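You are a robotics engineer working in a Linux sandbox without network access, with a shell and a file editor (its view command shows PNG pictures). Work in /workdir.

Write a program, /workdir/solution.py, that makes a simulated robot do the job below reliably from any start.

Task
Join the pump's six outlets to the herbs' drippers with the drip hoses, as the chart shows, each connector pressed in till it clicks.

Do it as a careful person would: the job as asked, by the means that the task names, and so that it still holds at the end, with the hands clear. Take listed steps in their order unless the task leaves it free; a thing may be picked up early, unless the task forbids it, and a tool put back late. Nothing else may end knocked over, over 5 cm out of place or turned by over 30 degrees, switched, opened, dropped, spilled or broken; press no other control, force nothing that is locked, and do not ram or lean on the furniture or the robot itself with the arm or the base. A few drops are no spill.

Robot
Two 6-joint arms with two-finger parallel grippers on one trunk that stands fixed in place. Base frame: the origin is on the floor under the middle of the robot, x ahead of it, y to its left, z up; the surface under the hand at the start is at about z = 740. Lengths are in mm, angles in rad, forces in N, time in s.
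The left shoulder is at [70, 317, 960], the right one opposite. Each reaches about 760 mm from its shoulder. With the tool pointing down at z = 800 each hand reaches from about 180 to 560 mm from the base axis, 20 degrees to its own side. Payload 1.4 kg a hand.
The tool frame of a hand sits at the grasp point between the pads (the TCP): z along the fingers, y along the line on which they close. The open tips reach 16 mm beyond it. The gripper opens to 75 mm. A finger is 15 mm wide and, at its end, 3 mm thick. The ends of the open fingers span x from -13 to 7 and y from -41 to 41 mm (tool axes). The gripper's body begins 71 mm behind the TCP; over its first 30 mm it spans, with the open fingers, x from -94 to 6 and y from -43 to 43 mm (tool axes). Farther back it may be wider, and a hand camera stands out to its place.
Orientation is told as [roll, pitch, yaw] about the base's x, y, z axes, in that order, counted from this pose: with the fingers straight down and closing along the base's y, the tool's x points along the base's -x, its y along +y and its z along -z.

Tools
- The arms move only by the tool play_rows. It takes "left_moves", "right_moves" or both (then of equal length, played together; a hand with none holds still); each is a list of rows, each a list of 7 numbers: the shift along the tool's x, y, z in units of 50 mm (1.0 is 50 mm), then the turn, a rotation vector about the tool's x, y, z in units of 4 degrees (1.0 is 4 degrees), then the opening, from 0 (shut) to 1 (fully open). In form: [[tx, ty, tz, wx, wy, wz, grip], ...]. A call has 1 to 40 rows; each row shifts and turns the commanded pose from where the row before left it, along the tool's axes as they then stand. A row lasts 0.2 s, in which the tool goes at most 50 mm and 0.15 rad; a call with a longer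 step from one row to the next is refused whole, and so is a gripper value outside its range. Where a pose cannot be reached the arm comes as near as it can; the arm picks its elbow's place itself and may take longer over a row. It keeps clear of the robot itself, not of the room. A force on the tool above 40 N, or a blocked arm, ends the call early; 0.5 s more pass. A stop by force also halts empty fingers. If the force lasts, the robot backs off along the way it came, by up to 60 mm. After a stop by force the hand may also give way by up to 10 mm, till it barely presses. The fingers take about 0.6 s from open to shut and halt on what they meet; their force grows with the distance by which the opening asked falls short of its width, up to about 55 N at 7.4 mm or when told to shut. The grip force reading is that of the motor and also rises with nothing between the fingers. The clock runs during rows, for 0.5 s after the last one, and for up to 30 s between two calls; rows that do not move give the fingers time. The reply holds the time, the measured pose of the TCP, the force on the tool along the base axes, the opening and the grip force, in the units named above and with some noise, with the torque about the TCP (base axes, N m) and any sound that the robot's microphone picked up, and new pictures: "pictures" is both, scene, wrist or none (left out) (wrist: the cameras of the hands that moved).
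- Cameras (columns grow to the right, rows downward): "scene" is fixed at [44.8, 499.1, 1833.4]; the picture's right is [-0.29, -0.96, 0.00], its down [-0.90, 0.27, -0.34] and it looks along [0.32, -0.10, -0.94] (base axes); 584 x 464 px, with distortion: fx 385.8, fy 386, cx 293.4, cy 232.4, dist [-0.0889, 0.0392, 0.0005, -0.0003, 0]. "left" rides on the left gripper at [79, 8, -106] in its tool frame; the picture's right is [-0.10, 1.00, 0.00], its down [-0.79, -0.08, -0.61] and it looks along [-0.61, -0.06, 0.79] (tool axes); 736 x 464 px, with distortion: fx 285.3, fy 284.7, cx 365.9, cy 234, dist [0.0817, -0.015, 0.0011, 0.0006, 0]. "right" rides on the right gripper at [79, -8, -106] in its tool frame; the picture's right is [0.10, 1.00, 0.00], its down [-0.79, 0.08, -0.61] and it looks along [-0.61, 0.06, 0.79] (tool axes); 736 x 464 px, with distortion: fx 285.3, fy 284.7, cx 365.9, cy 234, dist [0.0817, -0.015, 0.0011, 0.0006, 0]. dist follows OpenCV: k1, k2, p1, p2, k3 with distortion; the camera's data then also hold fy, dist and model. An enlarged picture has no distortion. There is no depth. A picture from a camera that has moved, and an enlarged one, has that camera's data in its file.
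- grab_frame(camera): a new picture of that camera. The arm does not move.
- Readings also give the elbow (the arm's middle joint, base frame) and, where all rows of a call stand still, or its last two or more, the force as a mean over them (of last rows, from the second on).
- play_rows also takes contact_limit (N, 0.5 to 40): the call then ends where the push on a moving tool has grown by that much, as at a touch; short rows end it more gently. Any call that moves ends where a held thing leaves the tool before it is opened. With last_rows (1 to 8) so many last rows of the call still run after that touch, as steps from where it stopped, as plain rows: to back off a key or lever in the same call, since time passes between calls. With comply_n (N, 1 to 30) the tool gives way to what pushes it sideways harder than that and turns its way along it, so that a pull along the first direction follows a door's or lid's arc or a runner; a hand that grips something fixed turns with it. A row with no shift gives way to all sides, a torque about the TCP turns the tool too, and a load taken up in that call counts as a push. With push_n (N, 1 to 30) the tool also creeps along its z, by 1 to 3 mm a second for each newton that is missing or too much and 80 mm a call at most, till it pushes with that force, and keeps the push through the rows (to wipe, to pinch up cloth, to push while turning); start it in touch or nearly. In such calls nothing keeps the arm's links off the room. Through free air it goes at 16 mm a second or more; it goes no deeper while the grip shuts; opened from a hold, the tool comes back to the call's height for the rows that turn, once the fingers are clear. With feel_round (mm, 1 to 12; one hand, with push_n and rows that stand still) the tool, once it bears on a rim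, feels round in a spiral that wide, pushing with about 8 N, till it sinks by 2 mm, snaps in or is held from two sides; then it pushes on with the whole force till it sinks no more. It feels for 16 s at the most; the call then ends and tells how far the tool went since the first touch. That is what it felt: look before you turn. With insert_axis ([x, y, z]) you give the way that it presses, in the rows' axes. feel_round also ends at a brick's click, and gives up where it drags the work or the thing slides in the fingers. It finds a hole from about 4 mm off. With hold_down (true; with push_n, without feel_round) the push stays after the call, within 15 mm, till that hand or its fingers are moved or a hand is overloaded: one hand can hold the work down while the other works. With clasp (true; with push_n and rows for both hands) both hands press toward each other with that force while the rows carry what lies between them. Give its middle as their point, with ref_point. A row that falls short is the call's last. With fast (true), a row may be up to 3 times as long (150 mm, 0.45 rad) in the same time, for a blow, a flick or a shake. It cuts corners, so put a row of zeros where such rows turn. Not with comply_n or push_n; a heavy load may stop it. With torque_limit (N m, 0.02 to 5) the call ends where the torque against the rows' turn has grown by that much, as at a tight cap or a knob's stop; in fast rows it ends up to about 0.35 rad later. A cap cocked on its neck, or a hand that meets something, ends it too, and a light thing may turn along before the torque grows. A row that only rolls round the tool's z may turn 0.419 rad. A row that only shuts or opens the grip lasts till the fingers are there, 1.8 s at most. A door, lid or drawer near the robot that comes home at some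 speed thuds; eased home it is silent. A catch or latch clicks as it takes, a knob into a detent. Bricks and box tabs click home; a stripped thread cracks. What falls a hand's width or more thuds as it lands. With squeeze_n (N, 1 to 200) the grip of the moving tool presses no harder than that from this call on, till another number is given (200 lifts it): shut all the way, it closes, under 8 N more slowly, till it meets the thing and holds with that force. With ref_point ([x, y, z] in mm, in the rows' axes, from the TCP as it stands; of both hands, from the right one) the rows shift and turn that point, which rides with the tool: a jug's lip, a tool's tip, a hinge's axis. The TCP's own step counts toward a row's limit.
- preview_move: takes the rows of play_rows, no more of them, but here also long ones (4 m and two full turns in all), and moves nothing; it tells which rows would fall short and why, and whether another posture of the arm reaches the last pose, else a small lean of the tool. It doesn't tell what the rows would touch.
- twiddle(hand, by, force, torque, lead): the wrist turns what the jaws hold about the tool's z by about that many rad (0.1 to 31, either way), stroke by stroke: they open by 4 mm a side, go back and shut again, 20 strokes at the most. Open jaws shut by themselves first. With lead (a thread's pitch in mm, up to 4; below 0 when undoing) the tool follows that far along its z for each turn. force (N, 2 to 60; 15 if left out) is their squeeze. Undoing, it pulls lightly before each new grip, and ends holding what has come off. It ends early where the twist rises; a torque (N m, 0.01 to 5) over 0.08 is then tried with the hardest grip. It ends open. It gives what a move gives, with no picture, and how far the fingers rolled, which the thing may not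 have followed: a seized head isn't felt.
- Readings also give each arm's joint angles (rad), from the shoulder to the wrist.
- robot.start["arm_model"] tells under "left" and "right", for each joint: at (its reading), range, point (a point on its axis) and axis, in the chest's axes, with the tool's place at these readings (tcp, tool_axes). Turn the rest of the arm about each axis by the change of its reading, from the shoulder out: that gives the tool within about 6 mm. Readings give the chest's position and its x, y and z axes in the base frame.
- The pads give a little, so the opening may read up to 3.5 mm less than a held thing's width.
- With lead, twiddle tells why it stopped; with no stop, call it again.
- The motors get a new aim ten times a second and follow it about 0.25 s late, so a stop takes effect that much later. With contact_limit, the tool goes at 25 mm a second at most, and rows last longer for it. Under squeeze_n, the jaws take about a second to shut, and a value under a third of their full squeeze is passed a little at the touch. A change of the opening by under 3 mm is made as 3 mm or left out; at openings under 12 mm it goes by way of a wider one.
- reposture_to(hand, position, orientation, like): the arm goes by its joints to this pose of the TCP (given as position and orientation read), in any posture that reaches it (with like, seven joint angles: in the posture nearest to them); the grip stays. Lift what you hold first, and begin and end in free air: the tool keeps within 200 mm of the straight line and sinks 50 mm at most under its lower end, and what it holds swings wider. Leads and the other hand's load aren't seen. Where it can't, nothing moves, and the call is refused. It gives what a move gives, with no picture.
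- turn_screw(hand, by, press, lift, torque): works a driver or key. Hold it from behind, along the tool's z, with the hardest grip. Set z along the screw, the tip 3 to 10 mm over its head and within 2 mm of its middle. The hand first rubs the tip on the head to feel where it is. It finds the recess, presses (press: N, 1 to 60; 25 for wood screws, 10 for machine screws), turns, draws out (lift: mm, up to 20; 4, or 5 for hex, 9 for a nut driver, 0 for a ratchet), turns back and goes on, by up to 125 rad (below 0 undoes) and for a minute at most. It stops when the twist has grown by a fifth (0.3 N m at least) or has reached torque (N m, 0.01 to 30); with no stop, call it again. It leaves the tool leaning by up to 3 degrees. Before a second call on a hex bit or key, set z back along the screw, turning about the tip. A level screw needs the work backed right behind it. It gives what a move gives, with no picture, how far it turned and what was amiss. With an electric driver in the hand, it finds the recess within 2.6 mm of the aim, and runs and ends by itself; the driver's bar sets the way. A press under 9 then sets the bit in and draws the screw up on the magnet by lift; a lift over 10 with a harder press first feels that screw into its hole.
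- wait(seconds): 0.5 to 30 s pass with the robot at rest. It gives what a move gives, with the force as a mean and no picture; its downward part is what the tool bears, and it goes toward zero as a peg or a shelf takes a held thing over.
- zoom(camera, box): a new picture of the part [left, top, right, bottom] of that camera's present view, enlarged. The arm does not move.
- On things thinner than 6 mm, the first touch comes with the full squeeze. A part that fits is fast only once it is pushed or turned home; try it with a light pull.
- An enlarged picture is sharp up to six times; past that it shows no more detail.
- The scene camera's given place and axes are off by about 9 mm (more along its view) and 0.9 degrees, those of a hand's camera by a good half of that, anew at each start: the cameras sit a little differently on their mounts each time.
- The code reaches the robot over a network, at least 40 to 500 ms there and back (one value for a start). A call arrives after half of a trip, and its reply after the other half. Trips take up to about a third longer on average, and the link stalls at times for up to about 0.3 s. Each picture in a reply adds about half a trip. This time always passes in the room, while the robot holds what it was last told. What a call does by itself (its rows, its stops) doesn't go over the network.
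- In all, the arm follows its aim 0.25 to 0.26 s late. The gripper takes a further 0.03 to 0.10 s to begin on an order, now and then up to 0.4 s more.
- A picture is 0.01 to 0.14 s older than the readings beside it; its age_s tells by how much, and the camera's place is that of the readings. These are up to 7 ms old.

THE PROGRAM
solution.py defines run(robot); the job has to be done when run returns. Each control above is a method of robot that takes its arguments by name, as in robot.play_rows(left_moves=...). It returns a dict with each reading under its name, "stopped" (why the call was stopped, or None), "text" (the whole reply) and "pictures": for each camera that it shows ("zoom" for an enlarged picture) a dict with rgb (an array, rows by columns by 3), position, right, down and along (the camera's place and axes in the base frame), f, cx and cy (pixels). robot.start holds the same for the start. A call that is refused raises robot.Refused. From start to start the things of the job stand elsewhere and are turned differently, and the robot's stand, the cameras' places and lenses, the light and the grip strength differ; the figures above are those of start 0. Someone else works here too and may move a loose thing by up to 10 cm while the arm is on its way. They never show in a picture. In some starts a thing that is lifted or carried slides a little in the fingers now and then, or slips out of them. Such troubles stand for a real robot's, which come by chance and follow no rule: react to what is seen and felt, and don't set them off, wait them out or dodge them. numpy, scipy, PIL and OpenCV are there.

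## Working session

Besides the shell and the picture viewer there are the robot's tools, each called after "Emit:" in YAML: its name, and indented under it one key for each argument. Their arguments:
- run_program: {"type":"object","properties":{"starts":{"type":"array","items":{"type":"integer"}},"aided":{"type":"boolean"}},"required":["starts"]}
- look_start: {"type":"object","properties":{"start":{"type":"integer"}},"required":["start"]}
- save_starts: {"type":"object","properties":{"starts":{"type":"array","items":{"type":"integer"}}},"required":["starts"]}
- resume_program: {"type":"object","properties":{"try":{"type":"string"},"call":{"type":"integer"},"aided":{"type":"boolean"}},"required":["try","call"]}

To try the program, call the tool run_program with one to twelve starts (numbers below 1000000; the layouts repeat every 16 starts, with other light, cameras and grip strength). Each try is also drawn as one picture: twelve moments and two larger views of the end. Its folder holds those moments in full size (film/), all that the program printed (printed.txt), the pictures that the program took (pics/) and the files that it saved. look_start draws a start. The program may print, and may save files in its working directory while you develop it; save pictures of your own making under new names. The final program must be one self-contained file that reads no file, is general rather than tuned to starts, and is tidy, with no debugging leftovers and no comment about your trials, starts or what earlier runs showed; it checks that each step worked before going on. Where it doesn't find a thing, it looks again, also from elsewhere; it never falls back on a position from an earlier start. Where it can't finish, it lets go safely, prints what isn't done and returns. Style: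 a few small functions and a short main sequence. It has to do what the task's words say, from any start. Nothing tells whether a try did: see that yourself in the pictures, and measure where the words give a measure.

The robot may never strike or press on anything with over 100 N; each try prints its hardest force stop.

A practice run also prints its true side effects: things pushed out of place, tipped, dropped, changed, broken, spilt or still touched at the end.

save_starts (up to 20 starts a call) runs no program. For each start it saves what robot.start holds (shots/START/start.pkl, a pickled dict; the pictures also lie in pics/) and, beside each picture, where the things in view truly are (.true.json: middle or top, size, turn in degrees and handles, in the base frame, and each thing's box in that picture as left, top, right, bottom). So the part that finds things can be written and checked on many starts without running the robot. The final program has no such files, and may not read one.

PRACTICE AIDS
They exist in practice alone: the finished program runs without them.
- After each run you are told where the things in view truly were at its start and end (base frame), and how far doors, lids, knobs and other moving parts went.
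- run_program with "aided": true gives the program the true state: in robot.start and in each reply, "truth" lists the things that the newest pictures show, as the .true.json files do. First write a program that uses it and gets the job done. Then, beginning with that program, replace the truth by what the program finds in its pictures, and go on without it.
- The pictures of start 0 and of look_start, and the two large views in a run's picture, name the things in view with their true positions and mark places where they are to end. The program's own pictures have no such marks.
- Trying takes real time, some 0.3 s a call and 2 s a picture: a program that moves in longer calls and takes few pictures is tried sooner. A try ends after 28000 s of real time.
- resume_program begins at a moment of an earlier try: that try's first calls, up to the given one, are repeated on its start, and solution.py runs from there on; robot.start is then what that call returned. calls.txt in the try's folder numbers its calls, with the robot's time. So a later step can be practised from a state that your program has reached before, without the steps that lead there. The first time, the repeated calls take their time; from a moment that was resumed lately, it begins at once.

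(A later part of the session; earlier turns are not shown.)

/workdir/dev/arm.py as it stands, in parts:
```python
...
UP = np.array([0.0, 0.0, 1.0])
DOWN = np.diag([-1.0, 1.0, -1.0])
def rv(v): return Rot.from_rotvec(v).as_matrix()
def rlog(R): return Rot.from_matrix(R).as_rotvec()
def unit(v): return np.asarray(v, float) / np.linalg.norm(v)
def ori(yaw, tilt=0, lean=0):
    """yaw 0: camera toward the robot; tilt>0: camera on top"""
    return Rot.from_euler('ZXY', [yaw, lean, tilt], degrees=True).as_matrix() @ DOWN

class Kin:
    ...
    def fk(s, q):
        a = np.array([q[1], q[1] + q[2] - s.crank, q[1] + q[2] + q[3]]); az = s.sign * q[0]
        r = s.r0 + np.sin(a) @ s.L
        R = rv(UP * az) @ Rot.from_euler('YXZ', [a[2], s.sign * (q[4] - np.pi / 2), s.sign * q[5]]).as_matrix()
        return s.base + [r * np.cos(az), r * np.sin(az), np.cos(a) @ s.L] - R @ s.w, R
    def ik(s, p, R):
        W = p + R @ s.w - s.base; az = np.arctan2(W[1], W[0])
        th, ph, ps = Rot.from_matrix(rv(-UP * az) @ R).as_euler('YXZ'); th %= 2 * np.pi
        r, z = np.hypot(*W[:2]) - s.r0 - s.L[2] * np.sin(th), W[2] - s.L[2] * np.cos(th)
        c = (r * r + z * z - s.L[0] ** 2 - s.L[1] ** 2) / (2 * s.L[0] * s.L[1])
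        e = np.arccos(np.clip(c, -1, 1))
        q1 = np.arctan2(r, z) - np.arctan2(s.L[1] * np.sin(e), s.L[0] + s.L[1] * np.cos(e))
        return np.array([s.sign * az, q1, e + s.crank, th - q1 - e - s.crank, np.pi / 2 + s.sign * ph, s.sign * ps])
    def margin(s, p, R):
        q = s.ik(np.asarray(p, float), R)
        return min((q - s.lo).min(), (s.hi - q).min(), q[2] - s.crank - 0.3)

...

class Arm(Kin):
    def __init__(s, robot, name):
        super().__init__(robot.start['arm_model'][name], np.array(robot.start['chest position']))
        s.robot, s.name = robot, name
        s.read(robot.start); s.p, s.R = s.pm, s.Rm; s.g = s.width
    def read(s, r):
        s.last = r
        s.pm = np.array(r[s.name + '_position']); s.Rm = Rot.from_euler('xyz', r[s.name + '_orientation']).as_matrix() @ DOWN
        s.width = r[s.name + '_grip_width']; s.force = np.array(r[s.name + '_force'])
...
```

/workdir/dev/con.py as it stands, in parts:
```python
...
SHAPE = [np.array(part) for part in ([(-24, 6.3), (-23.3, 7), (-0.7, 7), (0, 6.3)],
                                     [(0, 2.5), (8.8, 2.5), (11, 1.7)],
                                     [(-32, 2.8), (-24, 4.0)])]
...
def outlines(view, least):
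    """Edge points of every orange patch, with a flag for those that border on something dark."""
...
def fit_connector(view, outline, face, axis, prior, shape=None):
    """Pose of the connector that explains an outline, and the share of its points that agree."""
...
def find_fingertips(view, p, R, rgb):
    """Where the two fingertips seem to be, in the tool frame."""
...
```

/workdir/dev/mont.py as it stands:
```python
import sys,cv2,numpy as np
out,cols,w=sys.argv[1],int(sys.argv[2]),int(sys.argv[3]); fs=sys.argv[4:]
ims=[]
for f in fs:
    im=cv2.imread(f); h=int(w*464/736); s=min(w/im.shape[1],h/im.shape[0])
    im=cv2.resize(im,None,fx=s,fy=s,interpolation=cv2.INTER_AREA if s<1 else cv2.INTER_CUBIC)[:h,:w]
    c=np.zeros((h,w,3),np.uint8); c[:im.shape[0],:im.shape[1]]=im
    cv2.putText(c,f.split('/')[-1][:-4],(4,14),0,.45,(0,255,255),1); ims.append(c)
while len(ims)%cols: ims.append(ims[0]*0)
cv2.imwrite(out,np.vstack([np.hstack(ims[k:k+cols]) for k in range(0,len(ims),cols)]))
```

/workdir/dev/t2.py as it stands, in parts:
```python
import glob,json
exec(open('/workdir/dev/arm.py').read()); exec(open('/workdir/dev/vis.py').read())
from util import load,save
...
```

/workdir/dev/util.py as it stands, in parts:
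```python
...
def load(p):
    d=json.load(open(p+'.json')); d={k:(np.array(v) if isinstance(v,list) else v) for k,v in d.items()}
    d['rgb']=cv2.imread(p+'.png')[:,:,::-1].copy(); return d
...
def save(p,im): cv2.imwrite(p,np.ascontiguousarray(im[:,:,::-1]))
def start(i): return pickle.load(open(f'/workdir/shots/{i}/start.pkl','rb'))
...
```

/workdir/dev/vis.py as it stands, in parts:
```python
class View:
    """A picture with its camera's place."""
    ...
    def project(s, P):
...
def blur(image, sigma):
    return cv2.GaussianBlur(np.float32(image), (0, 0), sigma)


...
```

```bash
cd /workdir && cp dev/arm.py dev/arm_old.py && python3 - <<'EOF'
s=open('dev/arm.py').read()
s=s[:s.index('class Arm(Kin)')]+'''
class Trouble(Exception):
    """A step did not work."""


class Arm(Kin):
    def __init__(s, robot, name):
        super().__init__(robot.start['arm_model'][name], np.array(robot.start['chest position']))
        s.robot, s.name = robot, name
        s.read(robot.start); s.p, s.R = s.pm, s.Rm; s.g = s.width
        s.lens = View(robot.start['pictures'].get(name) or robot.grab_frame(camera=name)['pictures'][name])
        s.lens.pos, s.lens.R = s.Rm.T @ (s.lens.pos - s.pm), s.Rm.T @ s.lens.R
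        s.offset, s.tint = np.zeros(3), 1.0
    def read(s, r):
        s.last = r
        s.pm = np.array(r[s.name + '_position']); s.Rm = Rot.from_euler('xyz', r[s.name + '_orientation']).as_matrix() @ DOWN
        s.width = r[s.name + '_grip_width']; s.force = np.array(r[s.name + '_force'])
    def play(s, poses, **kw):
        for k in range(0, len(poses), 40):
            rows = []
            for p, R in poses[k:k + 40]:
                rows.append([*map(float, s.R.T @ (p - s.p) / 50), *map(float, np.degrees(rlog(s.R.T @ R)) / 4), float(np.clip(s.g / 75, 0, 1))])
                s.p, s.R = p, R
            r = s.robot.play_rows(**{s.name + '_moves': rows}, **kw); s.read(r)
            if r['stopped'] or np.linalg.norm(s.pm - s.p) > 25:
                s.p, s.R = s.pm, s.Rm
                break
        return r
    def path(s, p, R=None, step=35, turn=0.13):
        p = np.asarray(p, float); R = s.R if R is None else R; w = rlog(s.R.T @ R)
        n = int(max(1, np.ceil(np.linalg.norm(p - s.p) / step), np.ceil(np.linalg.norm(w) / turn)))
        poses = [(s.p + (p - s.p) * k / n, s.R @ rv(w * k / n)) for k in range(1, n + 1)]
        if min(s.margin(*pose) for pose in poses) < 0.01 < s.margin(p, R):
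            a, b = s.ik(s.p, s.R), s.ik(p, R)
            poses = [s.fk(q) for q in np.linspace(a, b, 2 * n + 1)[1:]]
        return poses
    def line(s, p, R=None, step=35, **kw):
        return s.play(s.path(p, R, step), **kw)
    def settle(s, p, R=None, step=35, within=0.8):
        poses = s.path(p, R, step)
        p, R = poses[-1]
        for _ in range(3):
            s.play(poses + [(p + 0.15 * k * UP, R) for k in (1, 2, 3, 2, 1, 0)])
            poses = []
            if np.linalg.norm(s.pm - p) < within:
                break
    def grip(s, g, **kw):
        s.g = g
        return s.play([(s.p, s.R)] * 2, **kw)
    def look(s):
        return View(s.robot.grab_frame(camera=s.name)['pictures'][s.name], s.Rm @ s.offset, s.tint)
    def zoom(s, P, radius):
        X = s.Rm.T @ (P - s.pm) - s.offset
        size = np.array(s.lens.rgb.shape[1::-1])
        half = size * np.clip(radius * s.lens.f[1] / ((X - s.lens.pos) @ s.lens.R[:, 2]) / size[1], 1 / 12, 0.45)
        mid = np.clip(s.lens.project(X), half, size - half)
        r = s.robot.zoom(camera=s.name, box=[int(x) for x in np.r_[mid - half, mid + half]])
        if s.name + '_position' in r: s.read(r)
        return View(r['pictures']['zoom'], s.Rm @ s.offset, s.tint)
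    def to_tool(s, face, axis): return s.Rm.T @ (face - s.pm), s.Rm.T @ axis
    def to_base(s, face, axis): return s.pm + s.Rm @ face, s.Rm @ axis
'''
open('dev/arm.py','w').write(s)
EOF
cat > dev/sk.py <<'EOF'


TABLE = 740.0
CORNER = np.array([7.0, 0, 16])


def calibrate(hand, poses):
    """Find the camera's true place on the hand from the fingertips, and its colour cast from the table."""
    hand.g, rgb = 60, 0
    for k, pose in enumerate(poses):
        hand.line(*pose)
        view = hand.zoom(hand.pm + hand.Rm @ CORNER, 29)
        rgb = np.maximum(rgb, view.rgb)
        a, b = find_fingertips(view, hand.pm, hand.Rm, rgb)
        scale = (hand.width + 3.3) / (b[1] - a[1])
        if k and abs(a[0] - b[0]) < 1.2 and abs(scale - 1) < 0.12 and max(abs(a[3] - 3.6), abs(b[3] - 3.6)) < 1:
            hand.offset = CORNER - scale * ((a + b)[:3] / 2 - hand.lens.pos) - hand.lens.pos
            red, green = view.rgb[..., 0], view.rgb[..., 1]
            hand.tint = np.clip((np.median((red - green)[red > 90]) + 25) / 55, 0.75, 1.2)
            return
    raise Trouble('the fingertips are not to be seen')


def lying(face, axis):
    return [(face[2] - TABLE - 7) / 10, axis[2] / 0.04]


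def near(face, axis, mm, rad):
    return lambda f, a: np.r_[(f - face) / mm, (a - axis) / rad]


def find_lying(view):
    """Connectors that lie on the table, as (front face, axis)."""
    found = []
    for outline in outlines(view, 50):
        rays = outline[0]
        if rays[:, 2].max() > -0.15:
            continue
        P = view.pos + rays * (TABLE + 7 - view.pos[2]) / rays[:, 2:]
        mid = P.mean(0)
        axis = np.linalg.svd(P - mid, full_matrices=False)[2][0]
        if 28 < np.ptp(P @ axis) < 95:
            face, axis, good, bad = min((fit_connector(view, outline, mid + 11 * a, a, lying) for a in (axis, -axis)), key=lambda f: f[3] - f[2])
            if good > 0.75 and abs(face[2] - TABLE - 7) < 40:
                found.append((face, axis))
    return found


def track(hand, face, axis, reach, mm=6, rad=0.1):
    """Look closely at the connector that is expected here and return its pose."""
    view = hand.zoom(face - 11 * axis, 20 + reach)
    mid = face - 11 * axis - view.pos
    far = np.linalg.norm(mid)
    fits = []
    for outline in outlines(view, 60 * (view.f[0] / far) ** 2):
        shift = far * unit(outline[0].mean(0)) - mid
        if np.linalg.norm(shift) < reach + 8:
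            f, a, good, bad = fit_connector(view, outline, face + shift, axis, near(face, axis, mm, rad))
            LOG('fit', f, a, 'moved', f - face, round(good, 2), round(bad, 2)); DRAW(view, f, a, outline)
            if good > 0.4 and bad < 0.25:
                fits.append((f, a))
    if not fits:
        raise Trouble('a connector is not where it was')
    return min(fits, key=lambda fit: np.linalg.norm(fit[0] - face))


def pin_pose(face, axis, tilt, gap):
    """Pose in which the fingers stand on the table beside the pin, gap mm before the body."""
    flat = unit(axis * [1, 1, 0])
    R = ori(np.degrees(np.arctan2(-flat[1], -flat[0])), tilt)
    t = np.radians(tilt)
    ahead = 12.5 * np.cos(t) + (13 + 12.5 * np.sin(t)) * np.tan(np.radians(39) + t) + gap
    return face + ahead * flat - 6.3 * UP - R @ CORNER, R


def pick_pin(hand, face, axis, tilt):
    hand.g = 26
    for height, reach in ((60, 30), (16, 10)):
        p, R = pin_pose(face, axis, tilt, 4)
        hand.line(p + height * UP, R)
        face, axis = track(hand, face, axis, reach)
    p, R = pin_pose(face, axis, tilt, 4)
    hand.g = 16
    hand.settle(p, R, step=8, within=1.5)
    face, axis = track(hand, face, axis, 5)
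    hand.grip(9)
    hand.settle(*pin_pose(face, axis, tilt, -1), step=3, within=3)
    hand.grip(0)
    hand.held = hand.to_tool(face, axis)
    hand.line(hand.p + 30 * UP, step=15)
    if not 2 < hand.width < 7:
        raise Trouble('the pin was missed')


def body_pose(face, axis, side, beta=18):
    """Pose in which the fingers hold the body from behind."""
    y = unit(side - axis * (axis @ side))
    z = rv(-np.radians(beta) * y) @ axis
    R = np.c_[np.cross(y, z), y, z]
    return face - 5.5 * axis - R @ [1.5, 0, 16], R


def hand_over(right, left):
    face, axis = right.held
    R = ori(60, 40 - np.degrees(np.arctan2(axis[0], axis[2])))
    right.line(np.array([330, 30, 920]) - R @ face, R)
    face, axis = right.to_base(face, axis)
    left.g = 36
    for back, reach in ((70, 45), (30, 12), (0, 5)):
        p, R = body_pose(face, axis, right.Rm[:, 1])
        left.settle(p - back * R @ [-0.3, 0, 1], R, step=35 if back > 40 else 12, within=1.2 + back)
        face, axis = track(left, face, axis, reach, mm=reach)
    left.settle(*body_pose(face, axis, right.Rm[:, 1]), step=5)
    face, axis = track(left, face, axis, 5)
    left.held = left.to_tool(face, axis); LOG('held', left.held)
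    left.grip(0)
    if not 10 < left.width < 16:
        raise Trouble('the body was missed')
    right.grip(22)
    right.line(right.p + 25 * axis - 15 * right.R[:, 2], step=15)
    right.line(right.p - 70 * right.R[:, 2])
    left.held = left.to_tool(*track(left, *left.to_base(*left.held), 3, mm=1.5)); LOG('held', left.held)
EOF
cat > dev/dbg.py <<'EOF'


# ---- development hooks
import time as _time
np.set_printoptions(precision=2, suppress=True, linewidth=200)
SCENE = []
_N = [0, None, None]
_LOG = open('log.txt', 'w')
def LOG(*a): print(f'[{_N[0]}]', *a, file=_LOG, flush=True)
def DRAW(v, face, axis, o=None):
    if _N[1] is not v: _N[1], _N[2] = v, np.uint8(v.rgb).copy()
    im = _N[2]; u = unit(np.cross(axis, face - v.pos)); w = np.cross(axis, u); A = np.linspace(0, 2 * np.pi, 30)
    for part in SHAPE:
        for a, r in part[[0, -1]]: cv2.polylines(im, [np.int32(v.project(face + a * axis + r * (np.outer(np.cos(A), u) + np.outer(np.sin(A), w))) * 16)], True, (0, 255, 0), 1, cv2.LINE_AA, 4)
        for sg in (1, -1): cv2.polylines(im, [np.int32(v.project([face + a * axis + sg * r * u for a, r in part]) * 16)], False, (0, 255, 0), 1, cv2.LINE_AA, 4)
    if o is not None:
        for p, d in zip(v.project(v.pos + o[0]), o[1]): cv2.circle(im, tuple(map(int, p.round())), 1, (0, 128, 255) if d else (255, 255, 255), -1)
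    cv2.imwrite(f'd{_N[0]:04d}.jpg', im[:, :, ::-1])
def RING(v, P, up, r=3.3, col=(0, 255, 255)):
    if _N[1] is not v: _N[1], _N[2] = v, np.uint8(v.rgb).copy()
    u = unit(np.cross(up, P - v.pos)); w = np.cross(up, u); A = np.linspace(0, 2 * np.pi, 30)
    cv2.polylines(_N[2], [np.int32(v.project(P + r * (np.outer(np.cos(A), u) + np.outer(np.sin(A), w))) * 16)], True, col, 1, cv2.LINE_AA, 4)
    cv2.imwrite(f'd{_N[0]:04d}.jpg', _N[2][:, :, ::-1])
def szoom(robot, P, half=60):
    if not SCENE: SCENE.append(robot.start['pictures'].get('scene') or robot.grab_frame(camera='scene')['pictures']['scene'])
    c = View(SCENE[0]); u, v = c.project(P); h = half * c.f[0] / np.linalg.norm(P - c.pos)
    try: return robot.zoom(camera='scene', box=[int(max(0, u - h * 1.25)), int(max(0, v - h)), int(min(584, u + h * 1.25)), int(min(464, v + h))])
    except robot.Refused as e: print('szoom', e)
class Spy:
    def __init__(s, robot): s._r = robot; s.start = robot.start; s.Refused = robot.Refused; s.arms = {}
    def __getattr__(s, name):
        def call(**kw):
            r = getattr(s._r, name)(**kw); _N[0] += 1
            if name == 'play_rows':
                for n in ('left', 'right'):
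                    if n + '_moves' in kw and n in s.arms:
                        a = s.arms[n]; a.read(r)
                        extra = [l for l in r['text'].split('\n') if not l.startswith(('left_', 'right_', 'chest', 'time', 'left joints', 'right joints', 'head pan')) and l != r['stopped']]
                        LOG(n[0].upper(), 't', r['time'], len(kw[n + '_moves']), 'cmd', a.p.round(1), 'err', (a.pm - a.p).round(1), np.degrees(rlog(a.Rm @ a.R.T)).round(1), 'F', a.force, 'w', a.width, (r['stopped'] or '')[:150], extra or '')
            elif r.get('truth'): LOG('   truth', [(t['centre'], t.get('tilt', 0)) for t in r['truth'] if t['centre'][2] > 755 and 'connector' in t['name']])
            return r
        return call
_init = Arm.__init__
def _init2(s, robot, name): _init(s, robot, name); robot.arms[name] = s
Arm.__init__ = _init2
_run = run
def run(robot):
    try: _run(Spy(robot))
    except Exception:
        import traceback; LOG(traceback.format_exc()); print(traceback.format_exc()[-500:])
EOF
cat > dev/e8.py <<'EOF'


def run(robot):
    left, right = Arm(robot, 'left'), Arm(robot, 'right')
    calibrate(right, [((300 - 12 * k, -80 - 25 * k, 930), ori(10 + 15 * k, 0)) for k in range(5)])
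    v = right.zoom(right.pm + right.Rm @ CORNER, 29); LOG(right.offset, right.width, find_fingertips(v, right.pm, right.Rm, v.rgb).ravel())
    right.grip(34); v = right.zoom(right.pm + right.Rm @ CORNER, 29); LOG(right.width, find_fingertips(v, right.pm, right.Rm, v.rgb).ravel())
    calibrate(left, [((300 - 12 * k, 560 + 15 * k, 930), ori(35 + 15 * k, 0)) for k in range(5)])
    v = left.zoom(left.pm + left.Rm @ CORNER, 29); LOG(left.offset, left.width, find_fingertips(v, left.pm, left.Rm, v.rgb).ravel())
    left.grip(34); v = left.zoom(left.pm + left.Rm @ CORNER, 29); LOG(left.width, find_fingertips(v, left.pm, left.Rm, v.rgb).ravel())
    left.line((300, 300, 1000), ori(30, -10))
    right.g = 0; right.line((370, -60, 950), ori(0, 0))
    v = right.look(); found = find_lying(v)
    for f in found: LOG(f); DRAW(v, *f)
    pick_pin(right, *max(found, key=lambda f: right.margin(*pin_pose(*f, -32, 0))), -32)
    right.line(right.p + 200 * UP)
    hand_over(right, left)
    szoom(robot, left.p, 200); right.zoom(left.pm, 60)
EOF
cat > mk.sh <<'EOF'
#!/bin/bash
cd /workdir; cat dev/arm.py dev/vis.py dev/con.py dev/sk.py "$@" dev/dbg.py > solution.py; python3 -m pyflakes solution.py 2>/dev/null; python3 -c "compile(open('solution.py').read(),'s','exec')"
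EOF
chmod +x mk.sh; ./mk.sh dev/e8.py
```

```text
(no output)
```

Emit:
run_program:
  starts: [3,6]
  aided: true

```text
start 3: the program ran to its end; ended at 21 s after 23 calls; force stops 0; side effects: none; picture: runs/010_start3/film.png
truly, at the start (base frame, mm): drip hose middle [426.0, -112.0, 742.0]; hose connector middle [342.0, -157.0, 747.0], turned 104.0 degrees; hose connector middle [331.0, -118.0, 747.0], turned -72.0 degrees; drip hose middle [427.0, 619.0, 744.0]; hose connector middle [386.0, 705.0, 747.0], turned 11.0 degrees; hose connector middle [424.0, 715.0, 747.0], turned 15.0 degrees; drip hose middle [482.0, 613.0, 742.0]; hose connector middle [460.0, 706.0, 747.0], turned -2.0 degrees; hose connector middle [500.0, 706.0, 747.0], turned -177.0 degrees; drip hose middle [556.0, 624.0, 742.0]; hose connector middle [534.0, 716.0, 747.0], turned -1.0 degrees; hose connector middle [574.0, 717.0, 747.0], turned -176.0 degrees; drip hose middle [547.0, 64.0, 745.0]; hose connector middle [475.0, 3.0, 747.0], turned -60.0 degrees; hose connector middle [454.0, 37.0, 747.0], turned 123.0 degrees; drip hose middle [590.0, -178.0, 742.0]
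truly, at the end (base frame, mm): drip hose middle [426.0, -112.0, 742.0]; hose connector middle [342.0, -157.0, 747.0], turned 104.0 degrees; hose connector middle [331.0, -118.0, 747.0], turned -72.0 degrees; drip hose middle [427.0, 619.0, 744.0]; hose connector middle [386.0, 705.0, 747.0], turned 11.0 degrees; hose connector middle [424.0, 715.0, 747.0], turned 15.0 degrees; drip hose middle [482.0, 613.0, 742.0]; hose connector middle [460.0, 706.0, 747.0], turned -2.0 degrees; hose connector middle [500.0, 706.0, 747.0], turned -177.0 degrees; drip hose middle [556.0, 624.0, 742.0]; hose connector middle [534.0, 716.0, 747.0], turned -1.0 degrees; hose connector middle [574.0, 717.0, 747.0], turned -176.0 degrees; drip hose middle [547.0, 64.0, 745.0]; hose connector middle [475.0, 3.0, 747.0], turned -60.0 degrees; hose connector middle [454.0, 37.0, 747.0], turned 123.0 degrees; drip hose middle [590.0, -178.0, 742.0]
ile "solution.py", line 394, in run
    pick_pin(right, *max(found, key=lambda f: right.margin(*pin_pose(*f, -32, 0))), -32)
    ~~~~~~~~^^^^^^^^^^^^^^^^^^^^^^^^^^^^^^^^^^^^^^^^^^^^^^^^^^^^^^^^^^^^^^^^^^^^^^^^^^^^
  File "solution.py", line 338, in pick_pin
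    face, axis = track(hand, face, axis, reach)
                 ~~~~~^^^^^^^^^^^^^^^^^^^^^^^^^
  File "solution.py", line 320, in track
    raise Trouble('a connector is not where it was')
<run_path>.Trouble: a connector is not where it was

start 6: the program ran to its end; ended at 25 s after 21 calls; force stops 0; side effects: none; picture: runs/010_start6/film.png
truly, at the start (base frame, mm): drip hose middle [323.0, -15.0, 742.0]; hose connector middle [240.0, -62.0, 747.0], turned 105.0 degrees; hose connector middle [228.0, -24.0, 747.0], turned -70.0 degrees; drip hose middle [303.0, 720.0, 742.0]; hose connector middle [278.0, 812.0, 747.0], turned 1.0 degrees; hose connector middle [318.0, 814.0, 747.0], turned -174.0 degrees; drip hose middle [382.0, 723.0, 743.0]; hose connector middle [358.0, 815.0, 747.0], turned -1.0 degrees; hose connector middle [398.0, 817.0, 747.0], turned -168.0 degrees; drip hose middle [436.0, 726.0, 743.0]; hose connector middle [442.0, 821.0, 747.0], turned 163.0 degrees; hose connector middle [480.0, 810.0, 747.0], turned 168.0 degrees; drip hose middle [460.0, 132.0, 742.0]; hose connector middle [379.0, 82.0, 747.0], turned 107.0 degrees; hose connector middle [365.0, 120.0, 747.0], turned -68.0 degrees; drip hose middle [412.0, -69.0, 742.0]
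truly, at the end (base frame, mm): drip hose middle [323.0, -15.0, 742.0]; hose connector middle [240.0, -62.0, 747.0], turned 105.0 degrees; drip hose middle [303.0, 720.0, 742.0]; hose connector middle [278.0, 812.0, 747.0], turned 1.0 degrees; hose connector middle [318.0, 814.0, 747.0], turned -174.0 degrees; drip hose middle [382.0, 723.0, 743.0]; hose connector middle [358.0, 815.0, 747.0], turned -1.0 degrees; hose connector middle [398.0, 817.0, 747.0], turned -168.0 degrees; drip hose middle [436.0, 726.0, 743.0]; hose connector middle [442.0, 821.0, 747.0], turned 163.0 degrees; hose connector middle [480.0, 810.0, 747.0], turned 168.0 degrees; drip hose middle [460.0, 132.0, 742.0]; hose connector middle [379.0, 82.0, 747.0], turned 107.0 degrees; hose connector middle [365.0, 120.0, 747.0], turned -68.0 degrees; drip hose middle [412.0, -69.0, 742.0]; hose connector middle [321.0, -98.0, 747.0], turned 94.0 degrees
ile "solution.py", line 394, in run
    pick_pin(right, *max(found, key=lambda f: right.margin(*pin_pose(*f, -32, 0))), -32)
    ~~~~~~~~^^^^^^^^^^^^^^^^^^^^^^^^^^^^^^^^^^^^^^^^^^^^^^^^^^^^^^^^^^^^^^^^^^^^^^^^^^^^
  File "solution.py", line 338, in pick_pin
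    face, axis = track(hand, face, axis, reach)
                 ~~~~~^^^^^^^^^^^^^^^^^^^^^^^^^
  File "solution.py", line 320, in track
    raise Trouble('a connector is not where it was')
<run_path>.Trouble: a connector is not where it was
```

```bash
cd /workdir && ls runs/010_start3 && cat runs/010_start3/log.txt | head -40 | cut -c1-200; grep -v ' cmd ' runs/010_start6/log.txt | head -16; python3 dev/mont.py tmp/m.jpg 3 600 runs/010_start*/d*.jpg
```

```text
calls.txt
d0021.jpg
d0023.jpg
film
film.png
log.txt
pics
printed.txt
solution.py
[1] R t 2.4 9 cmd [300. -80. 930.] err [-1.6  0.9 -1.2] [ 0.3 -0.1  0.2] F [-2.1 -1.3 -0.4] w 60.1  
[2]    truth []
[3] R t 4.0 3 cmd [ 288. -105.  930.] err [-1.6  1.1 -1.3] [-0.1  0.1 -0.3] F [1.8 1.8 0.4] w 60.1  
[4]    truth []
[5]    truth []
[5] [-4.73  0.31 10.2 ] 60.1 [ 23.9  -22.75  16.     4.6    6.6   31.8   16.     3.9 ]
[6] R t 5.8 2 cmd [ 288. -105.  930.] err [-1.   1.3 -0.2] [-0.2  0.1 -0. ] F [-0.9 -0.4 -0.4] w 34.1  
[7]    truth []
[7] 34.1 [  7.1 -18.6  16.    3.3   6.6  18.8  16.    3.5]
[8] L t 7.8 5 cmd [300. 560. 930.] err [-1.4 -1.6 -2.1] [-0.3  0.1 -0.2] F [-3.1 -2.4 -2.4] w 60.1  
[9]    truth []
[10] L t 9.3 3 cmd [288. 575. 930.] err [ 0.4  0.4 -1.7] [ 0.1 -0.1 -0.4] F [-2.1 -2.2 -0.5] w 60.1  
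[11]    truth []
[12] L t 10.9 3 cmd [276. 590. 930.] err [-0.7  1.1 -1.8] [-0.2  0.1 -0.2] F [1.5 0.8 0.3] w 60.1  
[13]    truth []
[14] L t 12.4 3 cmd [264. 605. 930.] err [0.  0.4 0.5] [ 0.  -0.  -0.1] F [-1.3 -2.9 -0.9] w 60.1  
[15]    truth []
[16]    truth []
[16] [1.52 0.58 8.44] 60.1 [  7.6  -30.82  16.     3.3    7.6   31.9   16.     3.1 ]
[17] L t 14.2 2 cmd [264. 605. 930.] err [-0.1  0.4  0.6] [ 0.  -0.  -0.1] F [ 0.2 -1.  -0.9] w 34.1  
[18]    truth []
[18] 34.1 [  6.6  -18.75  16.     3.6    7.    19.35  16.     1.8 ]
[19] L t 16.9 9 cmd [ 300.  300. 1000.] err [ 4.2 -0.3 -1. ] [-0.1 -0.2 -0.4] F [2.2 0.8 1.4] w 34.1  
[20] R t 18.4 4 cmd [370. -60. 950.] err [-1.3  1.9  2.6] [ 0.  -0.3  0.1] F [-3.3 -2.4 -0.1] w 0.0  
[21]    truth []
[21] (array([1045.02, -347.64,  769.6 ]), array([-0.13, -0.99,  0.01]))
[21] (array([524.85, 440.77, 750.22]), array([0.53, 0.85, 0.02]))
[21] (array([ 492.22, -138.83,  762.81]), array([-1.  , -0.03, -0.03]))
[21] (array([488.04,  25.8 , 773.01]), array([0.86, 0.52, 0.03]))
[21] (array([ 513.16, -174.29,  768.61]), array([1.  , 0.02, 0.02]))
[21] (array([468.44,  58.92, 770.53]), array([0.83, 0.55, 0.02]))
[21] (array([ 344.7 , -139.95,  749.12]), array([-0.97, -0.25,  0.01]))
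[21] (array([ 333.31, -102.51,  749.74]), array([-0.96, -0.27,  0.01]))
[22] R t 20.9 6 cmd [ 474.3 -139.4  833.8] err [0.5 0.2 4. ] [ 0.1 -0.2  0.2] F [-0.1 -0.4  1.2] w 26.0  
[23]    truth []
[23] fit [ 477.66 -149.73  769.31] [-1.   -0.01 -0.08] moved [-14.56 -10.89   6.5 ] 0.53 0.47
[23] Traceback (most recent call last):
  File "solution.py", line 445, in run
    try: _run(Spy(robot))
         ~~~~^^^^^^^^^^^^
[2]    truth []
[4]    truth []
[5]    truth []
[5] [ 0.66 -0.92  3.86] 60.0 [ 23.9  -16.9   16.     3.5    6.9   31.65  16.     4.  ]
[7]    truth []
[7] 34.0 [  7.1  -18.65  16.     3.2   23.9   28.2   16.     1.7 ]
[9]    truth []
[11]    truth []
[12]    truth []
[12] [-5.77  1.63  9.19] 60.0 [  6.7  -31.8   16.     4.1    7.    31.65  16.     3.  ]
[14]    truth []
[14] 34.0 [  6.9 -18.8  16.    3.7   7.2  18.5  16.    3.1]
[17]    truth []
[17] (array([ 779.32, -294.99,  775.88]), array([-0.25, -0.97,  0.02]))
[17] (array([390.8 ,  62.49, 767.8 ]), array([ 0.96,  0.28, -0.02]))
[17] (array([357.78,  91.57, 767.84]), array([-0.96, -0.26,  0.04]))
```

View /workdir/tmp/m.jpg

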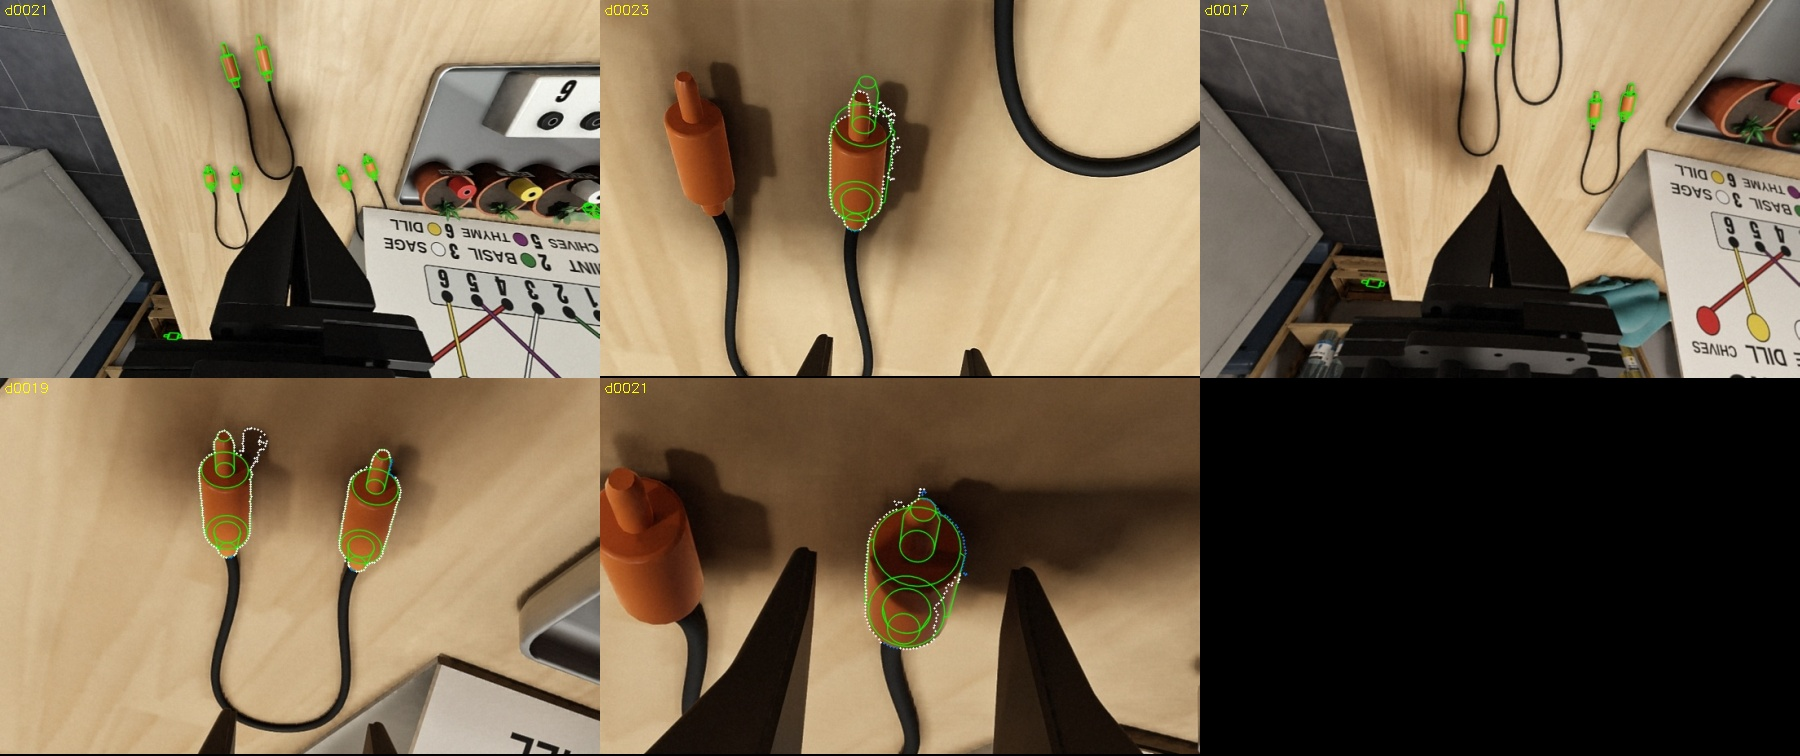

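```bash
cd /workdir && cat > dev/t2.py <<'EOF'
import glob,json
for f in 'arm vis con'.split(): exec(open(f'/workdir/dev/{f}.py').read())
from util import load,save
out=[]
fs=[sorted(glob.glob(f'/workdir/runs/{d}/pics/*zoom.png'))[k] for d,k in (('010_start3',-1),('010_start6',-1),('009_start9',1),('003_start3',-1))]
for f in fs:
    v=View(load(f[:-4])); r,g,b=cv2.split(blur(v.rgb,1))
    least=np.interp(r, [0, 40, 80, 150, 200, 235, 255], [11, 16, 32, 51, 53, 44, 34])
    a=(r-g)/least; h=(r-g)/(np.abs(r-b)+6)
    cm=lambda x: cv2.applyColorMap(np.uint8(np.clip(x*255,0,255)),cv2.COLORMAP_JET)[:,:,::-1]
    out.append(cv2.resize(np.hstack([np.uint8(v.rgb),cm(a/2),cm((h-.3)/.45)]),None,fx=.62,fy=.62,interpolation=cv2.INTER_AREA))
save('/workdir/tmp/m.jpg',np.vstack(out))
EOF
cd dev && python3 t2.py
```

```text
(no output)
```

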